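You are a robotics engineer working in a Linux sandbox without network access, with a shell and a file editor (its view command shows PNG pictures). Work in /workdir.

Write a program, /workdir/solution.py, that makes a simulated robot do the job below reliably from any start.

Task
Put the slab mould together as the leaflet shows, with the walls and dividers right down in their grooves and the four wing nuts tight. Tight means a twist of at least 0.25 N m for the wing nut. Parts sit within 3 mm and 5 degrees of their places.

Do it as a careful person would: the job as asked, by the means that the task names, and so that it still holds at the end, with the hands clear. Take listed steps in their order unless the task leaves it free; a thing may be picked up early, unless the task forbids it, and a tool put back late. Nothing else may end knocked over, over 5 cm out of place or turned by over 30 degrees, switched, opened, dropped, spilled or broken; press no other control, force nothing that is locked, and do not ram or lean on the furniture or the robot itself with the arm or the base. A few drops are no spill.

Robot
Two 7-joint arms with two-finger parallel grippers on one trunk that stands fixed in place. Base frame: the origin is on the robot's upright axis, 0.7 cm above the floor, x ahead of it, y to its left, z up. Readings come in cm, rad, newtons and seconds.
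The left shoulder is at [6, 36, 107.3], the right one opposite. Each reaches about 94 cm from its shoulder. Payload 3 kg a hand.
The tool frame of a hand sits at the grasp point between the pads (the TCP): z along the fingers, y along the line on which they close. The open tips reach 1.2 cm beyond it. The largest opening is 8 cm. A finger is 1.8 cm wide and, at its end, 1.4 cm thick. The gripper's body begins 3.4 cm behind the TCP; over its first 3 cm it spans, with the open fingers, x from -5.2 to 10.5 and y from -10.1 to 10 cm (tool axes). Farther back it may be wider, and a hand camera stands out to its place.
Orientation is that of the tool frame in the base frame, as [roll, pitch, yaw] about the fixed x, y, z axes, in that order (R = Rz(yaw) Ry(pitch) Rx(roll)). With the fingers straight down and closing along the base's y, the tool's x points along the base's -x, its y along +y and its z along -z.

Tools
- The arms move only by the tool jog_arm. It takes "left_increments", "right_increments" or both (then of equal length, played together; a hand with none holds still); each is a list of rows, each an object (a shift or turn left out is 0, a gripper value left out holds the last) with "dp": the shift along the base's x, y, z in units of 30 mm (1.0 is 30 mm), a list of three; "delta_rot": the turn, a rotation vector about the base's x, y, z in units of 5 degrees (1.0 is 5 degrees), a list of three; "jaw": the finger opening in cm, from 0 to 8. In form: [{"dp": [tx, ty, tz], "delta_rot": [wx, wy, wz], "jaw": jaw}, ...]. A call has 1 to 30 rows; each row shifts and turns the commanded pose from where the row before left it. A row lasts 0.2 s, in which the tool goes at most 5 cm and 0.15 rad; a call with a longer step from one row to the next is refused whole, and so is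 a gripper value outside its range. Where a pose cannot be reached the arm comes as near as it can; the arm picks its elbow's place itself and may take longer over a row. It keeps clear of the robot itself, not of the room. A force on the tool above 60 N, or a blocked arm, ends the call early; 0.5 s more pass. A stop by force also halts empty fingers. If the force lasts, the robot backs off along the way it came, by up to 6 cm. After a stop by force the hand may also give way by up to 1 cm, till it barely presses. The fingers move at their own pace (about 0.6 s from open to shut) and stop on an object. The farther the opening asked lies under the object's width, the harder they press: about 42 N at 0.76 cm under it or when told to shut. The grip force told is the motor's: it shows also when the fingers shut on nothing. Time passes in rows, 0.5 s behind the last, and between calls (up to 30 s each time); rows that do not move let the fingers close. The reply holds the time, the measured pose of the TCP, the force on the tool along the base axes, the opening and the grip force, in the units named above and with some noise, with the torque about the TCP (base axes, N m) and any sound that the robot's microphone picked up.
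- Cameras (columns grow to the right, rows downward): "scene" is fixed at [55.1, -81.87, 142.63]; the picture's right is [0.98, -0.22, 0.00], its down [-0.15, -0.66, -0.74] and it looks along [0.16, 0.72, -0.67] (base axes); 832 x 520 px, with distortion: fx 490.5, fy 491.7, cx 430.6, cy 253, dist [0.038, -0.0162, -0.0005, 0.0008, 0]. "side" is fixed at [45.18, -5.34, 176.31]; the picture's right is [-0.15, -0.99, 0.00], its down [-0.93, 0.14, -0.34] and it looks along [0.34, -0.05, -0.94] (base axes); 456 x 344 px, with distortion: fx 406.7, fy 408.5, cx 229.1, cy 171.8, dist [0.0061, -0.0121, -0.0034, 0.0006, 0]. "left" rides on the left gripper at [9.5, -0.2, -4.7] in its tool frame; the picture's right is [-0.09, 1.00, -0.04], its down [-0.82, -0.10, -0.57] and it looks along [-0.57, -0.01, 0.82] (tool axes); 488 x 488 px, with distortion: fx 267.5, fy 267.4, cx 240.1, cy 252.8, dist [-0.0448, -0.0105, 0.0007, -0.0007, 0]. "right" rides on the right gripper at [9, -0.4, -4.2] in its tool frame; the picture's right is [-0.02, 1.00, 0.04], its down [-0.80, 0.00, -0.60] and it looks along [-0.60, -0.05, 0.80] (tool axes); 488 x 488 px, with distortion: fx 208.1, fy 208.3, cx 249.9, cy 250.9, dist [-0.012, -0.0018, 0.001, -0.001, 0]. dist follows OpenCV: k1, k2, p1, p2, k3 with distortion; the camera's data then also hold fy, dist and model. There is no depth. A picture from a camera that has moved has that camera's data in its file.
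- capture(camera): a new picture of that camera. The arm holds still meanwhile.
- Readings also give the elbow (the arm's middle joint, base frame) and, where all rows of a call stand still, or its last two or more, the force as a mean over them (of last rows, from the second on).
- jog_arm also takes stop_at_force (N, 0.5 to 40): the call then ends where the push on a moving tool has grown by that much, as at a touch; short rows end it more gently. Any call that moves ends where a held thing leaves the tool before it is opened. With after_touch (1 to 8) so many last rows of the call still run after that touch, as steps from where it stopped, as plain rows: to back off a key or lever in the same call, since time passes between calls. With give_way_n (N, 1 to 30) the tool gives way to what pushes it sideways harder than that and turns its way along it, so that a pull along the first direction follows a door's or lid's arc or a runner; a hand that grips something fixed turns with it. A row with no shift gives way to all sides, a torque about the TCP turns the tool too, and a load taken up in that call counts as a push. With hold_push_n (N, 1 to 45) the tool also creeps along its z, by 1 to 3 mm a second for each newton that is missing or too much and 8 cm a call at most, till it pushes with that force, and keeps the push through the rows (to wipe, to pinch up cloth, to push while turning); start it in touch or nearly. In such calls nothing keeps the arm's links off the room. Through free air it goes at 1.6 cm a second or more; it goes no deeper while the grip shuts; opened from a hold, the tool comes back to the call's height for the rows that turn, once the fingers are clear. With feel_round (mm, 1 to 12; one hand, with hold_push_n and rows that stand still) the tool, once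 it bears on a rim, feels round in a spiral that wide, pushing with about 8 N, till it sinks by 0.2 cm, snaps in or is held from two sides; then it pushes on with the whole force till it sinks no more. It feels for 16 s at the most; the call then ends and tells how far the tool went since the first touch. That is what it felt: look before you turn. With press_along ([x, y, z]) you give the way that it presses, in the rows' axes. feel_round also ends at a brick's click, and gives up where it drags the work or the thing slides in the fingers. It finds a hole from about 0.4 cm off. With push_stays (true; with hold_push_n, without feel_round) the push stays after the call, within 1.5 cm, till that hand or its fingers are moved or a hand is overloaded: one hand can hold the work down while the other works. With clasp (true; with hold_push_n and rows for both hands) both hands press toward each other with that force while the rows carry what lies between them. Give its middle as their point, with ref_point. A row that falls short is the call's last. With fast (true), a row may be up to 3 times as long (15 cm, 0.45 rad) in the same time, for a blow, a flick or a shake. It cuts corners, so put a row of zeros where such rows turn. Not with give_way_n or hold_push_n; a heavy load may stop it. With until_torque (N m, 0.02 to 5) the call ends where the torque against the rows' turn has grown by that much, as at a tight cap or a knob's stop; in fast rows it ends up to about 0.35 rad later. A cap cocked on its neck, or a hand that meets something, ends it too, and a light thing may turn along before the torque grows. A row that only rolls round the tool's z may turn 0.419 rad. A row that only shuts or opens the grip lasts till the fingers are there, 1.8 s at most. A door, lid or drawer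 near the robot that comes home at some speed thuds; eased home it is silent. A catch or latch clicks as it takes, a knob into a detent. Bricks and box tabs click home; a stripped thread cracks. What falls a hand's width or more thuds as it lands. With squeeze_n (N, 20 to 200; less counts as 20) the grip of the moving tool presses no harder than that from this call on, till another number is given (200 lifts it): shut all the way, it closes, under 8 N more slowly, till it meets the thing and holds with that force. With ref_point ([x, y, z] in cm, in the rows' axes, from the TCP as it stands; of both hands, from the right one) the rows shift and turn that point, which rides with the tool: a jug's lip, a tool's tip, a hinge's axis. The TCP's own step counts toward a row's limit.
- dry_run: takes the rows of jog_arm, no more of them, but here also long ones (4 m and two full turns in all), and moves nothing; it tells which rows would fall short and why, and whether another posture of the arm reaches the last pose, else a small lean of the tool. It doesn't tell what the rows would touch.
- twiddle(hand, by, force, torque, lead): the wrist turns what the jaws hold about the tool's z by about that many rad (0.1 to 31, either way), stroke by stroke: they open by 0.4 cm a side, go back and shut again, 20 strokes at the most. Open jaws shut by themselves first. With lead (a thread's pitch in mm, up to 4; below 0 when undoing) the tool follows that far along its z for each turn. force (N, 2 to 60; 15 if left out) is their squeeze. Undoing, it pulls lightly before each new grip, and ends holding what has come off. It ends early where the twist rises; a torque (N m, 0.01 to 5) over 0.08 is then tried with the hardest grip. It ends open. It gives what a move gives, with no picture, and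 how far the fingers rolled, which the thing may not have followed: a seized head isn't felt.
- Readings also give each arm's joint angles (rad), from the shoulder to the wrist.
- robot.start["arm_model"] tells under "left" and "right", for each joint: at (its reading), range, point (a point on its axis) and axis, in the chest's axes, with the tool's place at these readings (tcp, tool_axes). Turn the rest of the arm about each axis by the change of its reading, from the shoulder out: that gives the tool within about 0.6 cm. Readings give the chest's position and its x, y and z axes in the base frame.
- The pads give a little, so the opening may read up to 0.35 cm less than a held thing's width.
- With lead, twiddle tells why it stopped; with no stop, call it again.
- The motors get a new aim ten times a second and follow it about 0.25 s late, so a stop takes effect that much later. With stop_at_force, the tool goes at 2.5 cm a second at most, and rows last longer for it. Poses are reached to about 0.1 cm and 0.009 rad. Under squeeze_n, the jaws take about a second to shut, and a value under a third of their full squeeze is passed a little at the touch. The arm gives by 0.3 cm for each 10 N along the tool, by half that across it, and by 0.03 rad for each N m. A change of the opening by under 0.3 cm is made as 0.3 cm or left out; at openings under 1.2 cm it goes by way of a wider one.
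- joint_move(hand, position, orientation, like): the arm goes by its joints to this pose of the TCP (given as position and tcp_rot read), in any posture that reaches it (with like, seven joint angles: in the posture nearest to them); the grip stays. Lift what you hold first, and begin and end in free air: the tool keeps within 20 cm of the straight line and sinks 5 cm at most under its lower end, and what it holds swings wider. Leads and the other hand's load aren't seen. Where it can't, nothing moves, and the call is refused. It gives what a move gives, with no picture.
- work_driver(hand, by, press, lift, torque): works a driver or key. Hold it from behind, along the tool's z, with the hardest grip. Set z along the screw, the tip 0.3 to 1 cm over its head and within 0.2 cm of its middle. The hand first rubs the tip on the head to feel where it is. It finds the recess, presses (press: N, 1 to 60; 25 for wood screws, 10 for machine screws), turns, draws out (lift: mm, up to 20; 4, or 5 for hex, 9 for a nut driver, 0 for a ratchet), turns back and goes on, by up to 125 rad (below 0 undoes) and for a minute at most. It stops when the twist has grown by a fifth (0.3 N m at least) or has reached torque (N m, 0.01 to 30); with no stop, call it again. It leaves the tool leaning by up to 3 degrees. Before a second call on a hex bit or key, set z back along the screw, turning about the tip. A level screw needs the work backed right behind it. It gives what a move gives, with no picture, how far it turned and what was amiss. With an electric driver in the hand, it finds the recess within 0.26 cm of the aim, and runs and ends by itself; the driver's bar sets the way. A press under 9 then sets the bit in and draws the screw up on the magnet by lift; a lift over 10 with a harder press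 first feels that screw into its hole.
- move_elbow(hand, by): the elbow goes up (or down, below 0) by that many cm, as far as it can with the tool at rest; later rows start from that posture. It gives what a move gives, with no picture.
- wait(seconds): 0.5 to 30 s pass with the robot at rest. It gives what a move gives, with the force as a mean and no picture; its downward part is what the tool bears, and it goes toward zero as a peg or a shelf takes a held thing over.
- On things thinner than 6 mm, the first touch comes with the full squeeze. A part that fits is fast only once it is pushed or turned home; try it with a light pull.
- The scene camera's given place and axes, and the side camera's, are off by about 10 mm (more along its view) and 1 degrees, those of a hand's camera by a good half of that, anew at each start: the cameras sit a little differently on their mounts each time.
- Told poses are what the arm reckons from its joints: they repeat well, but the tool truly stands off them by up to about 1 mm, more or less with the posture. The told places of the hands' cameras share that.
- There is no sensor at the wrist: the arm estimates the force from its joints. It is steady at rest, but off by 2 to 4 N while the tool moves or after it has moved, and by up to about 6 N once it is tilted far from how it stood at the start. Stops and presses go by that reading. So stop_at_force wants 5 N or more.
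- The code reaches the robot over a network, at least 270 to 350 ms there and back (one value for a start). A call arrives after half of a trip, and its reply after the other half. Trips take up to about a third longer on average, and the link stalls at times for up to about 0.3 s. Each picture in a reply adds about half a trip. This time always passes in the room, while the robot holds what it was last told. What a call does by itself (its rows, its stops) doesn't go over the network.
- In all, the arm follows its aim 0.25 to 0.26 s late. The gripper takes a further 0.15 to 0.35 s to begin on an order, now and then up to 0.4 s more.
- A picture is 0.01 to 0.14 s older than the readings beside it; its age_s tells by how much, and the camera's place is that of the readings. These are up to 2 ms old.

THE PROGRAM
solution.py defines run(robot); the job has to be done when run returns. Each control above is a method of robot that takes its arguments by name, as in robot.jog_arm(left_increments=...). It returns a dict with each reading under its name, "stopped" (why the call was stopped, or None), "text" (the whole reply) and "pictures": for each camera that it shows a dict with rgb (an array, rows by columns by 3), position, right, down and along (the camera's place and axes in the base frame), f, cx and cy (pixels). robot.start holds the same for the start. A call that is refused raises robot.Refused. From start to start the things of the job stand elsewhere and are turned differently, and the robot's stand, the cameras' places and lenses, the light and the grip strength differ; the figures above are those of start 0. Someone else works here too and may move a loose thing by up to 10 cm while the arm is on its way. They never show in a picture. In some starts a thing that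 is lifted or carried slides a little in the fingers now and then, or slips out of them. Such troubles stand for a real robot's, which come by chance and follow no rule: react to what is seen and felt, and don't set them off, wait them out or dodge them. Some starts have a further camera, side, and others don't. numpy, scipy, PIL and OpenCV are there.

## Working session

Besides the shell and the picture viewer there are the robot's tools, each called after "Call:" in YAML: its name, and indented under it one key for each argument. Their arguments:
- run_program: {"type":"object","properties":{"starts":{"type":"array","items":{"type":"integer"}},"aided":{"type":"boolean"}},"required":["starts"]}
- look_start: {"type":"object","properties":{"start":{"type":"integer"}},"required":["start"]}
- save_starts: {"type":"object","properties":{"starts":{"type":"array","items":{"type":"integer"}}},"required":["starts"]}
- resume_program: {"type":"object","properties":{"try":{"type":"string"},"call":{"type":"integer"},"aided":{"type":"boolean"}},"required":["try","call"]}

Start 0 reads:
t: 0.0
left_position: [51.25, 12.92, 103.21]
left_tcp_rot: [-3.141, 0.0, 3.14]
left_ft_force: [0.0, 0.0, 0.0]
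left_wrist_torque: [0.0, 0.0, 0.0]
left_gripper_width: 7.99
left_grip_force: 0.1
left_joint angles: [0.367, -0.075, 0.105, 2.262, 0.009, 0.953, 0.464]
left_elbow: [11.2, 33.11, 139.39]
right_position: [44.87, -29.11, 101.88]
right_tcp_rot: [3.141, 0.0, 3.14]
right_ft_force: [0.0, 0.0, 0.0]
right_wrist_torque: [0.0, 0.0, 0.0]
right_gripper_width: 7.99
right_grip_force: 0.0
right_joint angles: [0.093, -0.401, 0.084, 2.63, 0.04, 0.911, 0.145]
right_elbow: [1.2, -35.8, 139.61]
chest position: [0.01, -0.01, 107.32]
chest axes: [[1.0, -0.0005, 0.0], [0.0005, 1.0, 0.0], [0.0, 0.0, 1.0]]
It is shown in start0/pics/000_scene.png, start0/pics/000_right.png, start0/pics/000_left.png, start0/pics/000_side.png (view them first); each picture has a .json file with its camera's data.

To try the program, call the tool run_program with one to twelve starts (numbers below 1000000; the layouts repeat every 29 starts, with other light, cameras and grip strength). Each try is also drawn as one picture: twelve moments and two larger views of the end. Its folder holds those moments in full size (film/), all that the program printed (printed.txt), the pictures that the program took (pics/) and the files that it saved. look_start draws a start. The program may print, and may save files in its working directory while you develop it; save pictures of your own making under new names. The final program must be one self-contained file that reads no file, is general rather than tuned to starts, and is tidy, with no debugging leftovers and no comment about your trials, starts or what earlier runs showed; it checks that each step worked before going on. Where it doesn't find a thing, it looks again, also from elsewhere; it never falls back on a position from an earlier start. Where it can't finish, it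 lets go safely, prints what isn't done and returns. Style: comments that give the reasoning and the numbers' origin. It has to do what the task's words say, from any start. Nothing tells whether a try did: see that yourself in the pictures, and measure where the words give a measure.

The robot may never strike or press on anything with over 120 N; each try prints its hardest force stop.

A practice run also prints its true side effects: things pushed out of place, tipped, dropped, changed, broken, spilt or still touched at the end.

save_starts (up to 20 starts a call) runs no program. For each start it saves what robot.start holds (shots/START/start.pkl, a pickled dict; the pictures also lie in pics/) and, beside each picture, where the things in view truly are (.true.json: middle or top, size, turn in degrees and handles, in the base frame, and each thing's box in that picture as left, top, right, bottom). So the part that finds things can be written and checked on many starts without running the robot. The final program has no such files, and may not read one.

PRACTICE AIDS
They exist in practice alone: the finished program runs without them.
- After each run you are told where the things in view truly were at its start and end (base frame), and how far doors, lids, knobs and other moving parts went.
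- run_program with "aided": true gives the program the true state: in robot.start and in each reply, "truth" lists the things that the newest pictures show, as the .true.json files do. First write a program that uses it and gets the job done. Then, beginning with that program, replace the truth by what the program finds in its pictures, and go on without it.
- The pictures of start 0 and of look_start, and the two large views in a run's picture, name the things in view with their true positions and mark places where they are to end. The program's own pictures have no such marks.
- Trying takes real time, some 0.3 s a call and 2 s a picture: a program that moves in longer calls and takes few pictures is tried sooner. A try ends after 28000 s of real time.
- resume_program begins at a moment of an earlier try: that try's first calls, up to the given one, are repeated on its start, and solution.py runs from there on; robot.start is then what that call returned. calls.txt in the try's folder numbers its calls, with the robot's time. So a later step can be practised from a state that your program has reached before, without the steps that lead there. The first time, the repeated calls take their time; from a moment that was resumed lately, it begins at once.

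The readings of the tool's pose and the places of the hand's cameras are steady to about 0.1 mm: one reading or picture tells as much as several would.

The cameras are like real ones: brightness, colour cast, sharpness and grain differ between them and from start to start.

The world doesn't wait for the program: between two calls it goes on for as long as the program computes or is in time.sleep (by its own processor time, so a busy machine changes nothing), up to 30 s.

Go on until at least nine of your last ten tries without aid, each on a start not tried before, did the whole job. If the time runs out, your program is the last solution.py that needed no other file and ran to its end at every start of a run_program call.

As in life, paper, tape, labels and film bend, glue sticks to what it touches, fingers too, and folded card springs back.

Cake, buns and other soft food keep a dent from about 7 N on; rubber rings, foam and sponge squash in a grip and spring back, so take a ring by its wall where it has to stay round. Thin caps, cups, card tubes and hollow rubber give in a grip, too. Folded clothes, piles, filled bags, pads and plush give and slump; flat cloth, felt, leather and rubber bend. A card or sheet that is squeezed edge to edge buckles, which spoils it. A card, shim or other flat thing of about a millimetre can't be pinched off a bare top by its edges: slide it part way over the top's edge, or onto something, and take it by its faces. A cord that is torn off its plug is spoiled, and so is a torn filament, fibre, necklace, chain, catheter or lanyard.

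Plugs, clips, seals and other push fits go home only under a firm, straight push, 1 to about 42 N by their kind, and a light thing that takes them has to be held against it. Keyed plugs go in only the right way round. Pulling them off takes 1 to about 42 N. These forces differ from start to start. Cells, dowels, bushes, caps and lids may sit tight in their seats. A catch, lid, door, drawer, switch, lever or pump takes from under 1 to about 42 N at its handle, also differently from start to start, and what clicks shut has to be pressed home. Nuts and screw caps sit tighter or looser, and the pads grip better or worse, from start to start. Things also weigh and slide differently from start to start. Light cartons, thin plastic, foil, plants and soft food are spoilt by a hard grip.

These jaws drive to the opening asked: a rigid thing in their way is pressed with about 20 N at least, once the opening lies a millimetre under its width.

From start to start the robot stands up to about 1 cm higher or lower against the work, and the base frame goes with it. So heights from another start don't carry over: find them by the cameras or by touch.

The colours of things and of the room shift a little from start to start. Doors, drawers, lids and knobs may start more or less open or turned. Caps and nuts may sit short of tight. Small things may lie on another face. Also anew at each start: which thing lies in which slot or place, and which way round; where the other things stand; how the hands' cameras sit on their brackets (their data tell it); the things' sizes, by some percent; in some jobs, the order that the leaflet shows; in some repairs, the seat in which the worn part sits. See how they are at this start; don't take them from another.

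```bash
cd /workdir && ls -laR . | head -50 && cat start0/pics/*.json
```

```text
.:
total 16
drwxr-xr-x  4 agent agent 4096 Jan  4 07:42 .
drwxr-xr-x 22 root  root  4096 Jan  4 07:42 ..
drwxr-xr-x  2 agent agent 4096 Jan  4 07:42 pics
drwxr-xr-x  3 agent agent 4096 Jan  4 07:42 start0

./pics:
total 8
drwxr-xr-x 2 agent agent 4096 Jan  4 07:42 .
drwxr-xr-x 4 agent agent 4096 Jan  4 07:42 ..

./start0:
total 12
drwxr-xr-x 3 agent agent 4096 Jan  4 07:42 .
drwxr-xr-x 4 agent agent 4096 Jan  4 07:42 ..
drwxr-xr-x 2 agent agent 4096 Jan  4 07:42 pics

./start0/pics:
total 1416
drwxr-xr-x 2 agent agent   4096 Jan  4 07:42 .
drwxr-xr-x 3 agent agent   4096 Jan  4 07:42 ..
-rw-r--r-- 1 agent agent    276 Jan  1  1970 000_left.json
-rw-r--r-- 1 agent agent 294867 Jan  1  1970 000_left.png
-rw-r--r-- 1 agent agent    275 Jan  1  1970 000_right.json
-rw-r--r-- 1 agent agent 345824 Jan  1  1970 000_right.png
-rw-r--r-- 1 agent agent    274 Jan  1  1970 000_scene.json
-rw-r--r-- 1 agent agent 521360 Jan  1  1970 000_scene.png
-rw-r--r-- 1 agent agent    276 Jan  1  1970 000_side.json
-rw-r--r-- 1 agent agent 254877 Jan  1  1970 000_side.png
{"position": [41.75, 12.65, 107.81], "right": [0.0881, 0.9951, 0.0447], "down": [0.815, -0.0977, 0.5712], "along": [0.5727, -0.0139, -0.8197], "f": 267.5, "cx": 240.1, "cy": 252.8, "fy": 267.4, "dist": [-0.0448, -0.0105, 0.0007, -0.0007, 0], "model": "radial", "age_s": 0.023}{"position": [35.71, -29.53, 106.05], "right": [0.0271, 0.9989, -0.0375], "down": [0.8021, 0.0007, 0.5972], "along": [0.5966, -0.0463, -0.8012], "f": 208.1, "cx": 249.9, "cy": 250.9, "fy": 208.3, "dist": [-0.012, -0.0018, 0.001, -0.001, 0], "model": "radial", "age_s": 0.052}{"position": [55.1, -81.87, 142.63], "right": [0.9752, -0.2211, 0.0], "down": [-0.1486, -0.6554, -0.7405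], "along": [0.1637, 0.7222, -0.6721], "f": 490.5, "cx": 430.6, "cy": 253.0, "fy": 491.7, "dist": [0.038, -0.0162, -0.0005, 0.0008, 0], "model": "radial", "age_s": 0.087}{"position": [45.18, -5.34, 176.31], "right": [-0.1487, -0.9889, 0.0], "down": [-0.9297, 0.1398, -0.3407], "along": [0.3369, -0.0507, -0.9402], "f": 406.7, "cx": 229.1, "cy": 171.8, "fy": 408.5, "dist": [0.0061, -0.0121, -0.0034, 0.0006, 0], "model": "radial", "age_s": 0.087}
```

View /workdir/start0/pics/000_scene.png

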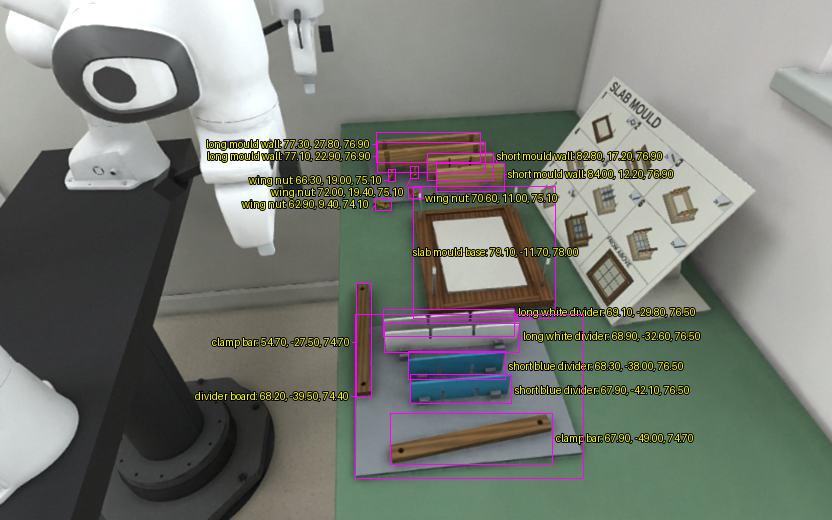

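View /workdir/start0/pics/000_right.png

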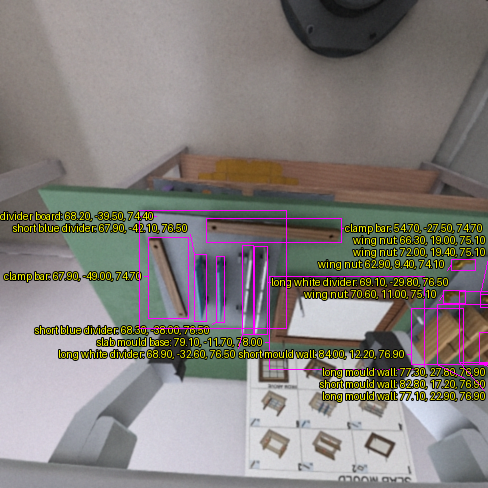

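View /workdir/start0/pics/000_left.png

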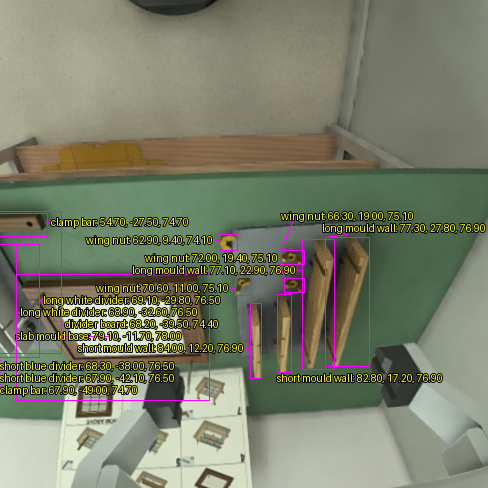

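View /workdir/start0/pics/000_side.png

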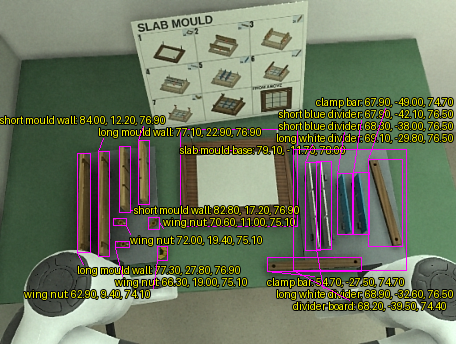

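Call:
save_starts:
  starts: [0,1,2,3,4,5,6,7,8,9,10,11,12,13,14,15,16,17,18,19]

```text
shots/0: start.pkl, pics/000_scene.true.json, pics/000_right.true.json, pics/000_left.true.json, pics/000_side.true.json
shots/1: start.pkl, pics/000_scene.true.json, pics/000_right.true.json, pics/000_left.true.json, pics/000_side.true.json
shots/2: start.pkl, pics/000_scene.true.json, pics/000_right.true.json, pics/000_left.true.json, pics/000_side.true.json
shots/3: start.pkl, pics/000_scene.true.json, pics/000_right.true.json, pics/000_left.true.json, pics/000_side.true.json
shots/4: start.pkl, pics/000_scene.true.json, pics/000_right.true.json, pics/000_left.true.json, pics/000_side.true.json
shots/5: start.pkl, pics/000_scene.true.json, pics/000_right.true.json, pics/000_left.true.json, pics/000_side.true.json
shots/6: start.pkl, pics/000_scene.true.json, pics/000_right.true.json, pics/000_left.true.json, pics/000_side.true.json
shots/7: start.pkl, pics/000_scene.true.json, pics/000_right.true.json, pics/000_left.true.json, pics/000_side.true.json
shots/8: start.pkl, pics/000_scene.true.json, pics/000_right.true.json, pics/000_left.true.json, pics/000_side.true.json
shots/9: start.pkl, pics/000_scene.true.json, pics/000_right.true.json, pics/000_left.true.json, pics/000_side.true.json
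shots/10: start.pkl, pics/000_scene.true.json, pics/000_right.true.json, pics/000_left.true.json, pics/000_side.true.json
shots/11: start.pkl, pics/000_scene.true.json, pics/000_right.true.json, pics/000_left.true.json, pics/000_side.true.json
shots/12: start.pkl, pics/000_scene.true.json, pics/000_right.true.json, pics/000_left.true.json, pics/000_side.true.json
shots/13: start.pkl, pics/000_scene.true.json, pics/000_right.true.json, pics/000_left.true.json, pics/000_side.true.json
shots/14: start.pkl, pics/000_scene.true.json, pics/000_right.true.json, pics/000_left.true.json, pics/000_side.true.json
shots/15: start.pkl, pics/000_scene.true.json, pics/000_right.true.json, pics/000_left.true.json, pics/000_side.true.json
shots/16: start.pkl, pics/000_scene.true.json, pics/000_right.true.json, pics/000_left.true.json, pics/000_side.true.json
shots/17: start.pkl, pics/000_scene.true.json, pics/000_right.true.json, pics/000_left.true.json, pics/000_side.true.json
shots/18: start.pkl, pics/000_scene.true.json, pics/000_right.true.json, pics/000_left.true.json, pics/000_side.true.json
shots/19: start.pkl, pics/000_scene.true.json, pics/000_right.true.json, pics/000_left.true.json, pics/000_side.true.json
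```

```bash
cd /workdir && nproc && free -g && python3 -c "
import sys,numpy,scipy,cv2,PIL;print(sys.version,numpy.__version__,scipy.__version__,cv2.__version__,PIL.__version__)"; pip list 2>/dev/null; which gcc g++ cc
```

```text
2
               total        used        free      shared  buff/cache   available
Mem:               3           0           3           0           0           3
Swap:              0           0           0
3.13.15 (main, Aug  5 2026, 12:25:43) [GCC 15.3.0] 2.3.5 1.16.1 4.12.0 12.3.0which: no gcc in (/usr/local/sbin:/usr/local/bin:/usr/sbin:/usr/bin:/sbin:/bin)
which: no g++ in (/usr/local/sbin:/usr/local/bin:/usr/sbin:/usr/bin:/sbin:/bin)
which: no cc in (/usr/local/sbin:/usr/local/bin:/usr/sbin:/usr/bin:/sbin:/bin)
```

```bash
cd /workdir && ls shots/0 shots/0/pics && cat shots/0/pics/000_scene.true.json && python3 -c "
import pickle
d=pickle.load(open('shots/0/start.pkl','rb'))
for k,v in d.items():
    if k=='pictures':
        for c,p in v.items():
            print(c,{a:(b.shape if hasattr(b,'shape') else b) for a,b in p.items()})
    else: print(k,repr(v))
"
```

```text
shots/0:
pics
start.pkl

shots/0/pics:
000_left.json
000_left.png
000_left.true.json
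000_right.json
000_right.png
000_right.true.json
000_scene.json
000_scene.png
000_scene.true.json
000_side.json
000_side.png
000_side.true.json
{"time_s": 0.0, "things": [{"name": "slab mould base", "centre": [79.1, -11.7, 78.0], "size": [29.0, 22.8, 9.3], "yaw": -95.0, "tilt": 0, "foot_top_z": [73.3, 82.6], "box": [413, 186, 555, 318]}, {"name": "long mould wall", "centre": [77.3, 27.8, 76.9], "size": [26.4, 1.2, 5.5], "yaw": 178.0, "tilt": 0, "foot_top_z": [74.1, 79.6], "box": [376, 132, 480, 162]}, {"name": "short mould wall", "centre": [82.8, 17.2, 76.9], "size": [15.9, 1.2, 5.5], "yaw": 178.0, "tilt": 0, "foot_top_z": [74.1, 79.6], "box": [427, 153, 493, 180]}, {"name": "long white divider", "centre": [69.1, -29.8, 76.5], "size": [21.8, 0.4, 4.8], "yaw": 174.0, "tilt": 0, "foot_top_z": [74.1, 78.9], "box": [383, 309, 514, 336]}, {"name": "short blue divider", "centre": [68.3, -38.0, 76.5], "size": [14.9, 0.4, 4.8], "yaw": 174.0, "tilt": 0, "foot_top_z": [74.1, 78.9], "box": [408, 351, 505, 379]}, {"name": "clamp bar", "centre": [54.7, -27.5, 74.7], "size": [23.0, 2.2, 1.3], "yaw": -95.0, "tilt": 0, "foot_top_z": [74.1, 75.4], "box": [356, 283, 371, 397]}, {"name": "long mould wall", "centre": [77.1, 22.9, 76.9], "size": [26.4, 1.2, 5.5], "yaw": 178.0, "tilt": 0, "foot_top_z": [74.1, 79.6], "box": [377, 142, 485, 172]}, {"name": "short mould wall", "centre": [84.0, 12.2, 76.9], "size": [15.9, 1.2, 5.5], "yaw": -2.0, "tilt": 0, "foot_top_z": [74.1, 79.6], "box": [436, 163, 504, 191]}, {"name": "long white divider", "centre": [68.9, -32.6, 76.5], "size": [21.8, 0.4, 4.8], "yaw": 173.0, "tilt": 0, "foot_top_z": [74.1, 78.9], "box": [384, 323, 519, 352]}, {"name": "short blue divider", "centre": [67.9, -42.1, 76.5], "size": [14.9, 0.4, 4.8], "yaw": 174.0, "tilt": 0, "foot_top_z":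 [74.1, 78.9], "box": [410, 374, 511, 403]}, {"name": "clamp bar", "centre": [67.9, -49.0, 74.7], "size": [23.0, 2.2, 1.3], "yaw": -180.0, "tilt": 0, "foot_top_z": [74.1, 75.4], "box": [390, 413, 552, 464]}, {"name": "wing nut", "centre": [72.0, 19.4, 75.1], "size": [3.5, 1.5, 2.1], "yaw": -122.0, "tilt": 0, "foot_top_z": [74.1, 76.2], "box": [410, 166, 418, 178]}, {"name": "wing nut", "centre": [70.6, 11.0, 75.1], "size": [3.5, 1.5, 2.1], "yaw": 134.0, "tilt": 0, "foot_top_z": [74.1, 76.2], "box": [408, 187, 421, 198]}, {"name": "wing nut", "centre": [66.3, 19.0, 75.1], "size": [3.5, 1.5, 2.1], "yaw": -111.0, "tilt": 0, "foot_top_z": [74.1, 76.2], "box": [388, 169, 395, 181]}, {"name": "wing nut", "centre": [62.9, 9.4, 74.1], "size": [3.5, 1.5, 2.1], "yaw": 157.0, "tilt": 90, "foot_top_z": [72.8, 75.3], "box": [375, 199, 391, 210]}, {"name": "divider board", "centre": [68.2, -39.5, 74.4], "size": [25.5, 31.4, 2.2], "yaw": -96.0, "tilt": 0, "foot_top_z": [73.3, 75.5], "box": [355, 314, 583, 478]}]}stopped None
text 't: 0.0\nleft_position: [51.25, 12.92, 103.21]\nleft_tcp_rot: [-3.141, 0.0, 3.14]\nleft_ft_force: [0.0, 0.0, 0.0]\nleft_wrist_torque: [0.0, 0.0, 0.0]\nleft_gripper_width: 7.99\nleft_grip_force: 0.1\nleft_joint angles: [0.367, -0.075, 0.105, 2.262, 0.009, 0.953, 0.464]\nleft_elbow: [11.2, 33.11, 139.39]\nright_position: [44.87, -29.11, 101.88]\nright_tcp_rot: [3.141, 0.0, 3.14]\nright_ft_force: [0.0, 0.0, 0.0]\nright_wrist_torque: [0.0, 0.0, 0.0]\nright_gripper_width: 7.99\nright_grip_force: 0.0\nright_joint angles: [0.093, -0.401, 0.084, 2.63, 0.04, 0.911, 0.145]\nright_elbow: [1.2, -35.8, 139.61]\nchest position: [0.01, -0.01, 107.32]\nchest axes: [[1.0, -0.0005, 0.0], [0.0005, 1.0, 0.0], [0.0, 0.0, 1.0]]'
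t 0.0
left_position [51.25, 12.92, 103.21]
left_tcp_rot [-3.141, 0.0, 3.14]
left_ft_force [0.0, 0.0, 0.0]
left_wrist_torque [0.0, 0.0, 0.0]
left_gripper_width 7.99
left_grip_force 0.1
left_joint angles [0.367, -0.075, 0.105, 2.262, 0.009, 0.953, 0.464]
left_elbow [11.2, 33.11, 139.39]
right_position [44.87, -29.11, 101.88]
right_tcp_rot [3.141, 0.0, 3.14]
right_ft_force [0.0, 0.0, 0.0]
right_wrist_torque [0.0, 0.0, 0.0]
right_gripper_width 7.99
right_grip_force 0.0
right_joint angles [0.093, -0.401, 0.084, 2.63, 0.04, 0.911, 0.145]
right_elbow [1.2, -35.8, 139.61]
chest position [0.01, -0.01, 107.32]
chest axes [[1.0, -0.0005, 0.0], [0.0005, 1.0, 0.0], [0.0, 0.0, 1.0]]
scene {'position': (3,), 'right': (3,), 'down': (3,), 'along': (3,), 'f': 490.5, 'cx': 430.6, 'cy': 253.0, 'fy': 491.7, 'dist': (5,), 'model': 'radial', 'age_s': 0.087, 'rgb': (520, 832, 3)}
right {'position': (3,), 'right': (3,), 'down': (3,), 'along': (3,), 'f': 208.1, 'cx': 249.9, 'cy': 250.9, 'fy': 208.3, 'dist': (5,), 'model': 'radial', 'age_s': 0.052, 'rgb': (488, 488, 3)}
left {'position': (3,), 'right': (3,), 'down': (3,), 'along': (3,), 'f': 267.5, 'cx': 240.1, 'cy': 252.8, 'fy': 267.4, 'dist': (5,), 'model': 'radial', 'age_s': 0.023, 'rgb': (488, 488, 3)}
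side {'position': (3,), 'right': (3,), 'down': (3,), 'along': (3,), 'f': 406.7, 'cx': 229.1, 'cy': 171.8, 'fy': 408.5, 'dist': (5,), 'model': 'radial', 'age_s': 0.087, 'rgb': (344, 456, 3)}
arm_model {'left': {'at': [0.36617, -0.07435, 0.10437, 2.26247, 0.0096, 0.9533, 0.46408], 'range': [[-2.86234, 2.86234], [-1.72788, 1.72788], [-2.86234, 2.86234], [0.10472, 3.03687], [-2.86234, 2.86234], [-0.57596, 3.12414], [-3.64774, 2.07694]], 'point': [[6.0, 36.0, 0.0], [6.0, 36.0, 0.0], [3.81, 36.84, 31.51], [11.14, 33.11, 32.12], [43.36, 16.87, 16.61], [43.36, 16.87, 16.61], [51.23, 12.93, 5.91]], 'axis': [[0.0, 0.0, -1.0], [0.358, 0.9337, 0.0], [0.0694, -0.0266, -0.9972], [0.453, 0.8915, 0.0077], [-0.7288, 0.3653, 0.5791], [0.4481, 0.894, -0.0001], [0.0002, 0.0, 1.0]], 'slides': [False, False, False, False, False, False, False], 'tcp': [51.23, 12.93, -4.09], 'tool_axes': [[-1.0, 0.0005, 0.0002], [0.0005, 1.0, 0.0], [-0.0002, 0.0, -1.0]]}, 'right': {'at': [0.09233, -0.40055, 0.0836, 2.63056, 0.04102, 0.91089, 0.14486], 'range': [[-2.86234, 2.86234], [-1.72788, 1.72788], [-2.86234, 2.86234], [0.10472, 3.03687], [-2.86234, 2.86234], [-0.57596, 3.12414], [-3.64774, 2.07694]], 'point': [[6.0, -36.0, 0.0], [6.0, -36.0, 0.0], [-6.27, -37.14, 29.1], [1.2, -35.75, 32.3], [36.18, -30.34, 15.27], [36.18, -30.34, 15.27], [44.88, -29.08, 4.57]], 'axis': [[0.0, 0.0, 1.0], [-0.0922, 0.9957, 0.0], [-0.3883, -0.0359, 0.9208], [-0.1684, 0.9852, -0.0325], [0.7817, 0.1134, -0.6132], [-0.1437, 0.9896, -0.0002], [-0.0002, -0.0002, -1.0]], 'slides': [False, False, False, False, False, False, False], 'tcp': [44.88, -29.08, -5.43], 'tool_axes': [[-1.0, 0.0008, 0.0002], [0.0008, 1.0, -0.0002], [-0.0002, -0.0002, -1.0]]}}
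```

View /workdir/shots/0/pics/000_scene.png

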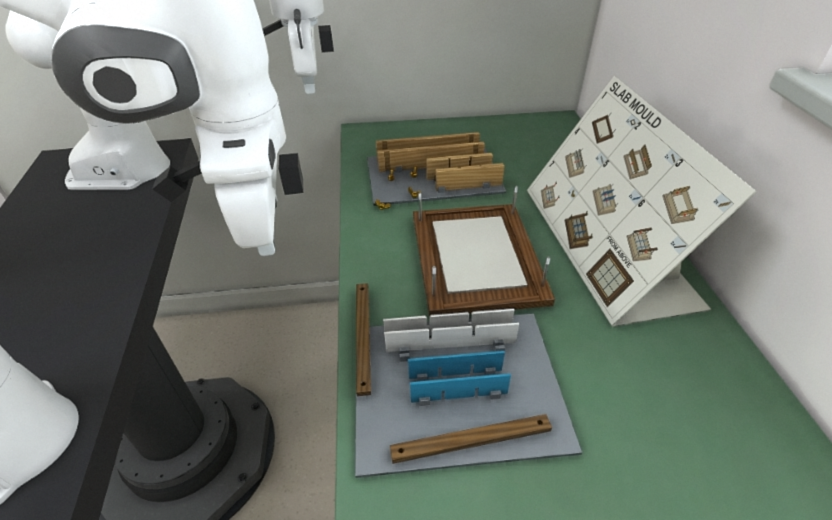

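```bash
cd /workdir && mkdir -p dev && cat > dev/mont.py <<'E'
import pickle,numpy as np,cv2,sys
from PIL import Image
def load(s): return pickle.load(open(f'/workdir/shots/{s}/start.pkl','rb'))
if __name__=='__main__':
    for k,rng in enumerate([range(0,6),range(6,12),range(12,18)]):
        ims=[]
        for s in rng:
            im=load(s)['pictures']['scene']['rgb'].copy()
            print(s,im.shape,{c:(p['rgb'].shape,p['f']) for c,p in load(s)['pictures'].items()})
            im=cv2.resize(im,(832,520))
            cv2.putText(im,str(s),(10,30),0,1,(255,0,0),2)
            ims.append(im)
        Image.fromarray(np.vstack([np.hstack(ims[i:i+2]) for i in (0,2,4)])).save(f'dev/m{k}.png')
E
python3 dev/mont.py
python3 - <<'E'
import json,glob
for s in range(20):
    th={}
    for f in glob.glob(f'/workdir/shots/{s}/pics/*.true.json'):
        for t in json.load(open(f))['things']:
            th[(t['name'],tuple(t['centre']))]=t
    print('---',s)
    for k in sorted(th):
        t=th[k]; print('  ',t['name'],t['centre'],t['size'],t['yaw'],t['tilt'],t['foot_top_z'],{a:b for a,b in t.items() if a not in('name','centre','size','yaw','tilt','foot_top_z','box')} or '')
    if s==5: break
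E
```

```text
0 (520, 832, 3) {'scene': ((520, 832, 3), 490.5), 'right': ((488, 488, 3), 208.1), 'left': ((488, 488, 3), 267.5), 'side': ((344, 456, 3), 406.7)}
1 (520, 832, 3) {'scene': ((520, 832, 3), 518.7), 'right': ((488, 488, 3), 215.1), 'left': ((488, 488, 3), 248.2), 'side': ((344, 456, 3), 347.2)}
2 (520, 832, 3) {'scene': ((520, 832, 3), 496.2), 'right': ((488, 488, 3), 244.2), 'left': ((488, 488, 3), 263.6), 'side': ((344, 456, 3), 442.3)}
3 (520, 832, 3) {'scene': ((520, 832, 3), 510.9), 'right': ((488, 488, 3), 251.1), 'left': ((488, 488, 3), 213.2), 'side': ((344, 456, 3), 293.1)}
4 (520, 832, 3) {'scene': ((520, 832, 3), 452.0), 'right': ((488, 488, 3), 217.0), 'left': ((488, 488, 3), 225.2), 'side': ((344, 456, 3), 409.6)}
5 (520, 832, 3) {'scene': ((520, 832, 3), 669.4), 'right': ((488, 488, 3), 234.7), 'left': ((488, 488, 3), 193.4), 'side': ((344, 456, 3), 433.4)}
6 (520, 832, 3) {'scene': ((520, 832, 3), 668.5), 'right': ((488, 488, 3), 209.3), 'left': ((488, 488, 3), 253.7), 'side': ((344, 456, 3), 478.4)}
7 (520, 832, 3) {'scene': ((520, 832, 3), 501.6), 'right': ((488, 488, 3), 238.3), 'left': ((488, 488, 3), 236.8), 'side': ((344, 456, 3), 459.8)}
8 (520, 832, 3) {'scene': ((520, 832, 3), 565.1), 'right': ((488, 488, 3), 237.8), 'left': ((488, 488, 3), 209.1), 'side': ((344, 456, 3), 469.0)}
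9 (520, 832, 3) {'scene': ((520, 832, 3), 624.2), 'right': ((488, 488, 3), 204.7), 'left': ((488, 488, 3), 265.4), 'side': ((344, 456, 3), 338.1)}
10 (520, 832, 3) {'scene': ((520, 832, 3), 720.8), 'right': ((488, 488, 3), 245.4), 'left': ((488, 488, 3), 246.4), 'side': ((344, 456, 3), 442.5)}
11 (520, 832, 3) {'scene': ((520, 832, 3), 699.6), 'right': ((488, 488, 3), 228.0), 'left': ((488, 488, 3), 242.9), 'side': ((344, 456, 3), 399.6)}
12 (520, 832, 3) {'scene': ((520, 832, 3), 641.5), 'right': ((488, 488, 3), 268.5), 'left': ((488, 488, 3), 209.8), 'side': ((344, 456, 3), 421.9)}
13 (520, 832, 3) {'scene': ((520, 832, 3), 534.4), 'right': ((488, 488, 3), 225.4), 'left': ((488, 488, 3), 216.1), 'side': ((344, 456, 3), 311.0)}
14 (520, 832, 3) {'scene': ((520, 832, 3), 473.8), 'right': ((488, 488, 3), 236.5), 'left': ((488, 488, 3), 241.9), 'side': ((344, 456, 3), 455.2)}
15 (520, 832, 3) {'scene': ((520, 832, 3), 692.6), 'right': ((488, 488, 3), 234.4), 'left': ((488, 488, 3), 227.0), 'side': ((344, 456, 3), 369.1)}
16 (520, 832, 3) {'scene': ((520, 832, 3), 699.6), 'right': ((488, 488, 3), 211.2), 'left': ((488, 488, 3), 199.4), 'side': ((344, 456, 3), 315.8)}
17 (520, 832, 3) {'scene': ((520, 832, 3), 692.6), 'right': ((488, 488, 3), 239.3), 'left': ((488, 488, 3), 207.4), 'side': ((344, 456, 3), 429.7)}
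--- 0
   clamp bar [54.7, -27.5, 74.7] [23.0, 2.2, 1.3] -95.0 0 [74.1, 75.4] 
   clamp bar [67.9, -49.0, 74.7] [23.0, 2.2, 1.3] -180.0 0 [74.1, 75.4] 
   divider board [68.2, -39.5, 74.4] [25.5, 31.4, 2.2] -96.0 0 [73.3, 75.5] 
   long mould wall [77.1, 22.9, 76.9] [26.4, 1.2, 5.5] 178.0 0 [74.1, 79.6] 
   long mould wall [77.3, 27.8, 76.9] [26.4, 1.2, 5.5] 178.0 0 [74.1, 79.6] 
   long white divider [68.9, -32.6, 76.5] [21.8, 0.4, 4.8] 173.0 0 [74.1, 78.9] 
   long white divider [69.1, -29.8, 76.5] [21.8, 0.4, 4.8] 174.0 0 [74.1, 78.9] 
   short blue divider [67.9, -42.1, 76.5] [14.9, 0.4, 4.8] 174.0 0 [74.1, 78.9] 
   short blue divider [68.3, -38.0, 76.5] [14.9, 0.4, 4.8] 174.0 0 [74.1, 78.9] 
   short mould wall [82.8, 17.2, 76.9] [15.9, 1.2, 5.5] 178.0 0 [74.1, 79.6] 
   short mould wall [84.0, 12.2, 76.9] [15.9, 1.2, 5.5] -2.0 0 [74.1, 79.6] 
   slab mould base [79.1, -11.7, 78.0] [29.0, 22.8, 9.3] -95.0 0 [73.3, 82.6] 
   wing nut [62.9, 9.4, 74.1] [3.5, 1.5, 2.1] 157.0 90 [72.8, 75.3] 
   wing nut [66.3, 19.0, 75.1] [3.5, 1.5, 2.1] -111.0 0 [74.1, 76.2] 
   wing nut [70.6, 11.0, 75.1] [3.5, 1.5, 2.1] 134.0 0 [74.1, 76.2] 
   wing nut [72.0, 19.4, 75.1] [3.5, 1.5, 2.1] -122.0 0 [74.1, 76.2] 
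--- 1
   clamp bar [70.0, -49.6, 76.1] [22.0, 2.1, 1.2] 179.0 0 [75.5, 76.7] 
   clamp bar [70.0, -45.4, 76.1] [22.0, 2.1, 1.2] 179.0 0 [75.5, 76.7] 
   long mould wall [76.2, 24.3, 78.1] [25.3, 1.1, 5.3] 173.0 0 [75.5, 80.8] 
   long mould wall [76.7, 29.0, 78.1] [25.3, 1.1, 5.3] 173.0 0 [75.5, 80.8] 
   long white divider [68.1, -33.9, 77.8] [20.9, 0.4, 4.6] 164.0 0 [75.5, 80.1] 
   long white divider [70.3, -29.8, 77.8] [20.9, 0.4, 4.6] 179.0 0 [75.5, 80.1] 
   short blue divider [68.6, -38.6, 77.8] [14.3, 0.4, 4.6] -173.0 0 [75.5, 80.1] 
   short blue divider [70.1, -41.7, 77.8] [14.3, 0.4, 4.6] 179.0 0 [75.5, 80.1] 
   short mould wall [80.6, 13.8, 78.1] [15.2, 1.1, 5.3] -7.0 0 [75.5, 80.8] 
   short mould wall [81.1, 18.5, 78.1] [15.2, 1.1, 5.3] 173.0 0 [75.5, 80.8] 
   slab mould base [73.9, -12.9, 79.2] [27.8, 21.8, 8.9] 0.0 0 [74.7, 83.7] 
   wall board [75.8, 21.5, 75.8] [19.7, 30.1, 2.1] -97.0 0 [74.7, 76.8] 
   wing nut [62.1, 19.1, 76.2] [3.4, 1.4, 2.0] -25.0 90 [75.5, 76.9] 
   wing nut [62.4, 14.9, 76.5] [3.4, 1.4, 2.0] -179.0 0 [75.5, 77.5] 
   wing nut [68.7, 13.6, 76.5] [3.4, 1.4, 2.0] 156.0 0 [75.5, 77.5] 
   wing nut [68.8, 19.1, 76.5] [3.4, 1.4, 2.0] 9.0 0 [75.5, 77.5] 
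--- 2
   clamp bar [76.1, -40.2, 76.3] [22.7, 2.1, 1.3] 172.0 0 [75.7, 76.9] 
   clamp bar [76.4, -44.3, 76.3] [22.7, 2.1, 1.3] 175.0 0 [75.7, 76.9] 
   long mould wall [77.3, 34.9, 78.4] [26.1, 1.2, 5.4] -178.0 0 [75.7, 81.1] 
   long mould wall [77.5, 30.0, 78.4] [26.1, 1.2, 5.4] -178.0 0 [75.7, 81.1] 
   long white divider [76.6, -24.8, 78.1] [21.5, 0.4, 4.8] -176.0 0 [75.7, 80.4] 
   long white divider [77.8, -28.3, 78.1] [21.5, 0.4, 4.8] 1.0 0 [75.7, 80.4] 
   short blue divider [76.7, -36.3, 78.1] [14.7, 0.4, 4.8] 172.0 0 [75.7, 80.4] 
   short blue divider [79.0, -30.6, 78.1] [14.7, 0.4, 4.8] -5.0 0 [75.7, 80.4] 
   short mould wall [83.5, 24.9, 78.4] [15.7, 1.2, 5.4] -178.0 0 [75.7, 81.1] 
   short mould wall [83.7, 20.1, 78.4] [15.7, 1.2, 5.4] 2.0 0 [75.7, 81.1] 
   slab mould base [74.9, -2.9, 79.5] [28.7, 22.5, 9.2] -89.0 0 [74.9, 84.1] 
   wall board [77.6, 27.1, 76.0] [20.4, 31.0, 2.1] -88.0 0 [74.9, 77.0] 
   wing nut [65.4, 23.9, 76.7] [3.5, 1.5, 2.0] -172.0 0 [75.7, 77.7] 
   wing nut [66.8, 17.9, 76.7] [3.5, 1.5, 2.0] -144.0 0 [75.7, 77.7] 
   wing nut [72.9, 23.1, 76.7] [3.5, 1.5, 2.0] 116.0 0 [75.7, 77.7] 
   wing nut [73.3, 14.8, 75.6] [3.5, 1.5, 2.0] 105.0 90 [74.6, 76.7] 
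--- 3
   clamp bar [75.5, -41.5, 74.9] [23.0, 2.2, 1.3] -169.0 0 [74.3, 75.6] 
   clamp bar [85.9, -43.3, 74.9] [23.0, 2.2, 1.3] -167.0 0 [74.3, 75.6] 
   long mould wall [75.5, 34.1, 77.0] [26.4, 1.2, 5.5] -166.0 0 [74.3, 79.8] 
   long mould wall [76.7, 29.3, 77.0] [26.4, 1.2, 5.5] -166.0 0 [74.3, 79.8] 
   long white divider [72.3, -25.3, 76.7] [21.8, 0.4, 4.8] -165.0 0 [74.3, 79.1] 
   long white divider [74.8, -28.4, 76.7] [21.8, 0.4, 4.8] -170.0 0 [74.3, 79.1] 
   short blue divider [74.4, -33.3, 76.7] [14.9, 0.4, 4.8] -166.0 0 [74.3, 79.1] 
   short blue divider [75.4, -37.2, 76.7] [14.9, 0.4, 4.8] -165.0 0 [74.3, 79.1] 
   short mould wall [83.7, 25.5, 77.0] [15.9, 1.2, 5.5] -166.0 0 [74.3, 79.8] 
   short mould wall [84.9, 20.8, 77.0] [15.9, 1.2, 5.5] 14.0 0 [74.3, 79.8] 
   slab mould base [77.9, -3.8, 78.2] [29.1, 22.8, 9.3] -175.0 0 [73.5, 82.8] 
   wall board [77.4, 26.5, 74.6] [20.6, 31.4, 2.2] -76.0 0 [73.5, 75.7] 
   wing nut [64.7, 14.5, 75.0] [3.5, 1.5, 2.1] 41.0 90 [74.3, 75.8] 
   wing nut [67.3, 23.4, 75.3] [3.5, 1.5, 2.1] -107.0 0 [74.3, 76.4] 
   wing nut [71.3, 21.4, 75.3] [3.5, 1.5, 2.1] 105.0 0 [74.3, 76.4] 
   wing nut [73.5, 15.6, 75.0] [3.5, 1.5, 2.1] 132.0 90 [74.3, 75.8] 
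--- 4
   clamp bar [73.0, -38.4, 76.3] [22.3, 2.1, 1.2] 180.0 0 [75.6, 76.9] 
   clamp bar [73.4, -33.9, 76.3] [22.3, 2.1, 1.2] -180.0 0 [75.6, 76.9] 
   long mould wall [81.7, 35.6, 78.3] [25.6, 1.1, 5.3] 170.0 0 [75.6, 81.0] 
   long mould wall [82.5, 40.3, 78.3] [25.6, 1.1, 5.3] 170.0 0 [75.6, 81.0] 
   long white divider [71.0, -22.8, 78.0] [21.1, 0.4, 4.7] -166.0 0 [75.6, 80.3] 
   long white divider [73.1, -18.4, 78.0] [21.1, 0.4, 4.7] 180.0 0 [75.6, 80.3] 
   short blue divider [72.5, -27.6, 78.0] [14.4, 0.4, 4.7] 179.0 0 [75.6, 80.3] 
   short blue divider [74.2, -29.2, 78.0] [14.4, 0.4, 4.7] 179.0 0 [75.6, 80.3] 
   short mould wall [85.6, 24.8, 78.3] [15.4, 1.1, 5.3] -10.0 0 [75.6, 81.0] 
   short mould wall [86.4, 29.5, 78.3] [15.4, 1.1, 5.3] 170.0 0 [75.6, 81.0] 
   slab mould base [80.3, 2.0, 79.4] [28.2, 22.1, 9.0] 174.0 0 [74.9, 83.9] 
   wall board [81.2, 32.8, 75.9] [20.0, 30.5, 2.1] -100.0 0 [74.9, 77.0] 
   wing nut [65.0, 33.4, 75.6] [3.4, 1.4, 2.0] 163.0 90 [74.4, 76.7] 
   wing nut [66.4, 22.6, 75.6] [3.4, 1.4, 2.0] -106.0 90 [74.9, 76.3] 
   wing nut [71.2, 27.0, 76.3] [3.4, 1.4, 2.0] -44.0 90 [75.6, 77.1] 
   wing nut [73.7, 30.8, 76.6] [3.4, 1.4, 2.0] 38.0 0 [75.6, 77.6] 
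--- 5
   clamp bar [77.8, -37.1, 74.5] [21.6, 2.0, 1.2] -162.0 0 [73.9, 75.1] 
   clamp bar [79.3, -40.9, 74.5] [21.6, 2.0, 1.2] -165.0 0 [73.9, 75.1] 
   long mould wall [70.5, 32.6, 76.5] [24.9, 1.1, 5.2] 177.0 0 [73.9, 79.1] 
   long mould wall [70.7, 37.2, 76.5] [24.9, 1.1, 5.2] 177.0 0 [73.9, 79.1] 
   long white divider [74.4, -22.4, 76.2] [20.5, 0.4, 4.5] -161.0 0 [73.9, 78.5] 
   long white divider [74.8, -28.1, 76.2] [20.5, 0.4, 4.5] -160.0 0 [73.9, 78.5] 
   short blue divider [76.9, -29.8, 76.2] [14.0, 0.4, 4.5] -161.0 0 [73.9, 78.5] 
   short blue divider [77.7, -32.4, 76.2] [14.0, 0.4, 4.5] -162.0 0 [73.9, 78.5] 
   short mould wall [75.5, 22.7, 76.5] [15.0, 1.1, 5.2] -3.0 0 [73.9, 79.1] 
   short mould wall [75.8, 27.3, 76.5] [15.0, 1.1, 5.2] 177.0 0 [73.9, 79.1] 
   slab mould base [75.2, -1.2, 77.6] [27.4, 21.5, 8.8] -78.0 0 [73.2, 82.0] 
   wall board [70.3, 29.9, 74.2] [19.4, 29.6, 2.0] -93.0 0 [73.2, 75.2] 
   wing nut [52.6, 24.3, 73.9] [3.3, 1.4, 1.9] -55.0 90 [73.2, 74.6] 
   wing nut [56.1, 16.5, 73.9] [3.3, 1.4, 1.9] -156.0 90 [73.2, 74.6] 
   wing nut [64.0, 25.2, 74.9] [3.3, 1.4, 1.9] -62.0 0 [73.9, 75.9] 
   wing nut [65.6, 17.6, 73.9] [3.3, 1.4, 1.9] -145.0 90 [73.2, 74.6] 
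```

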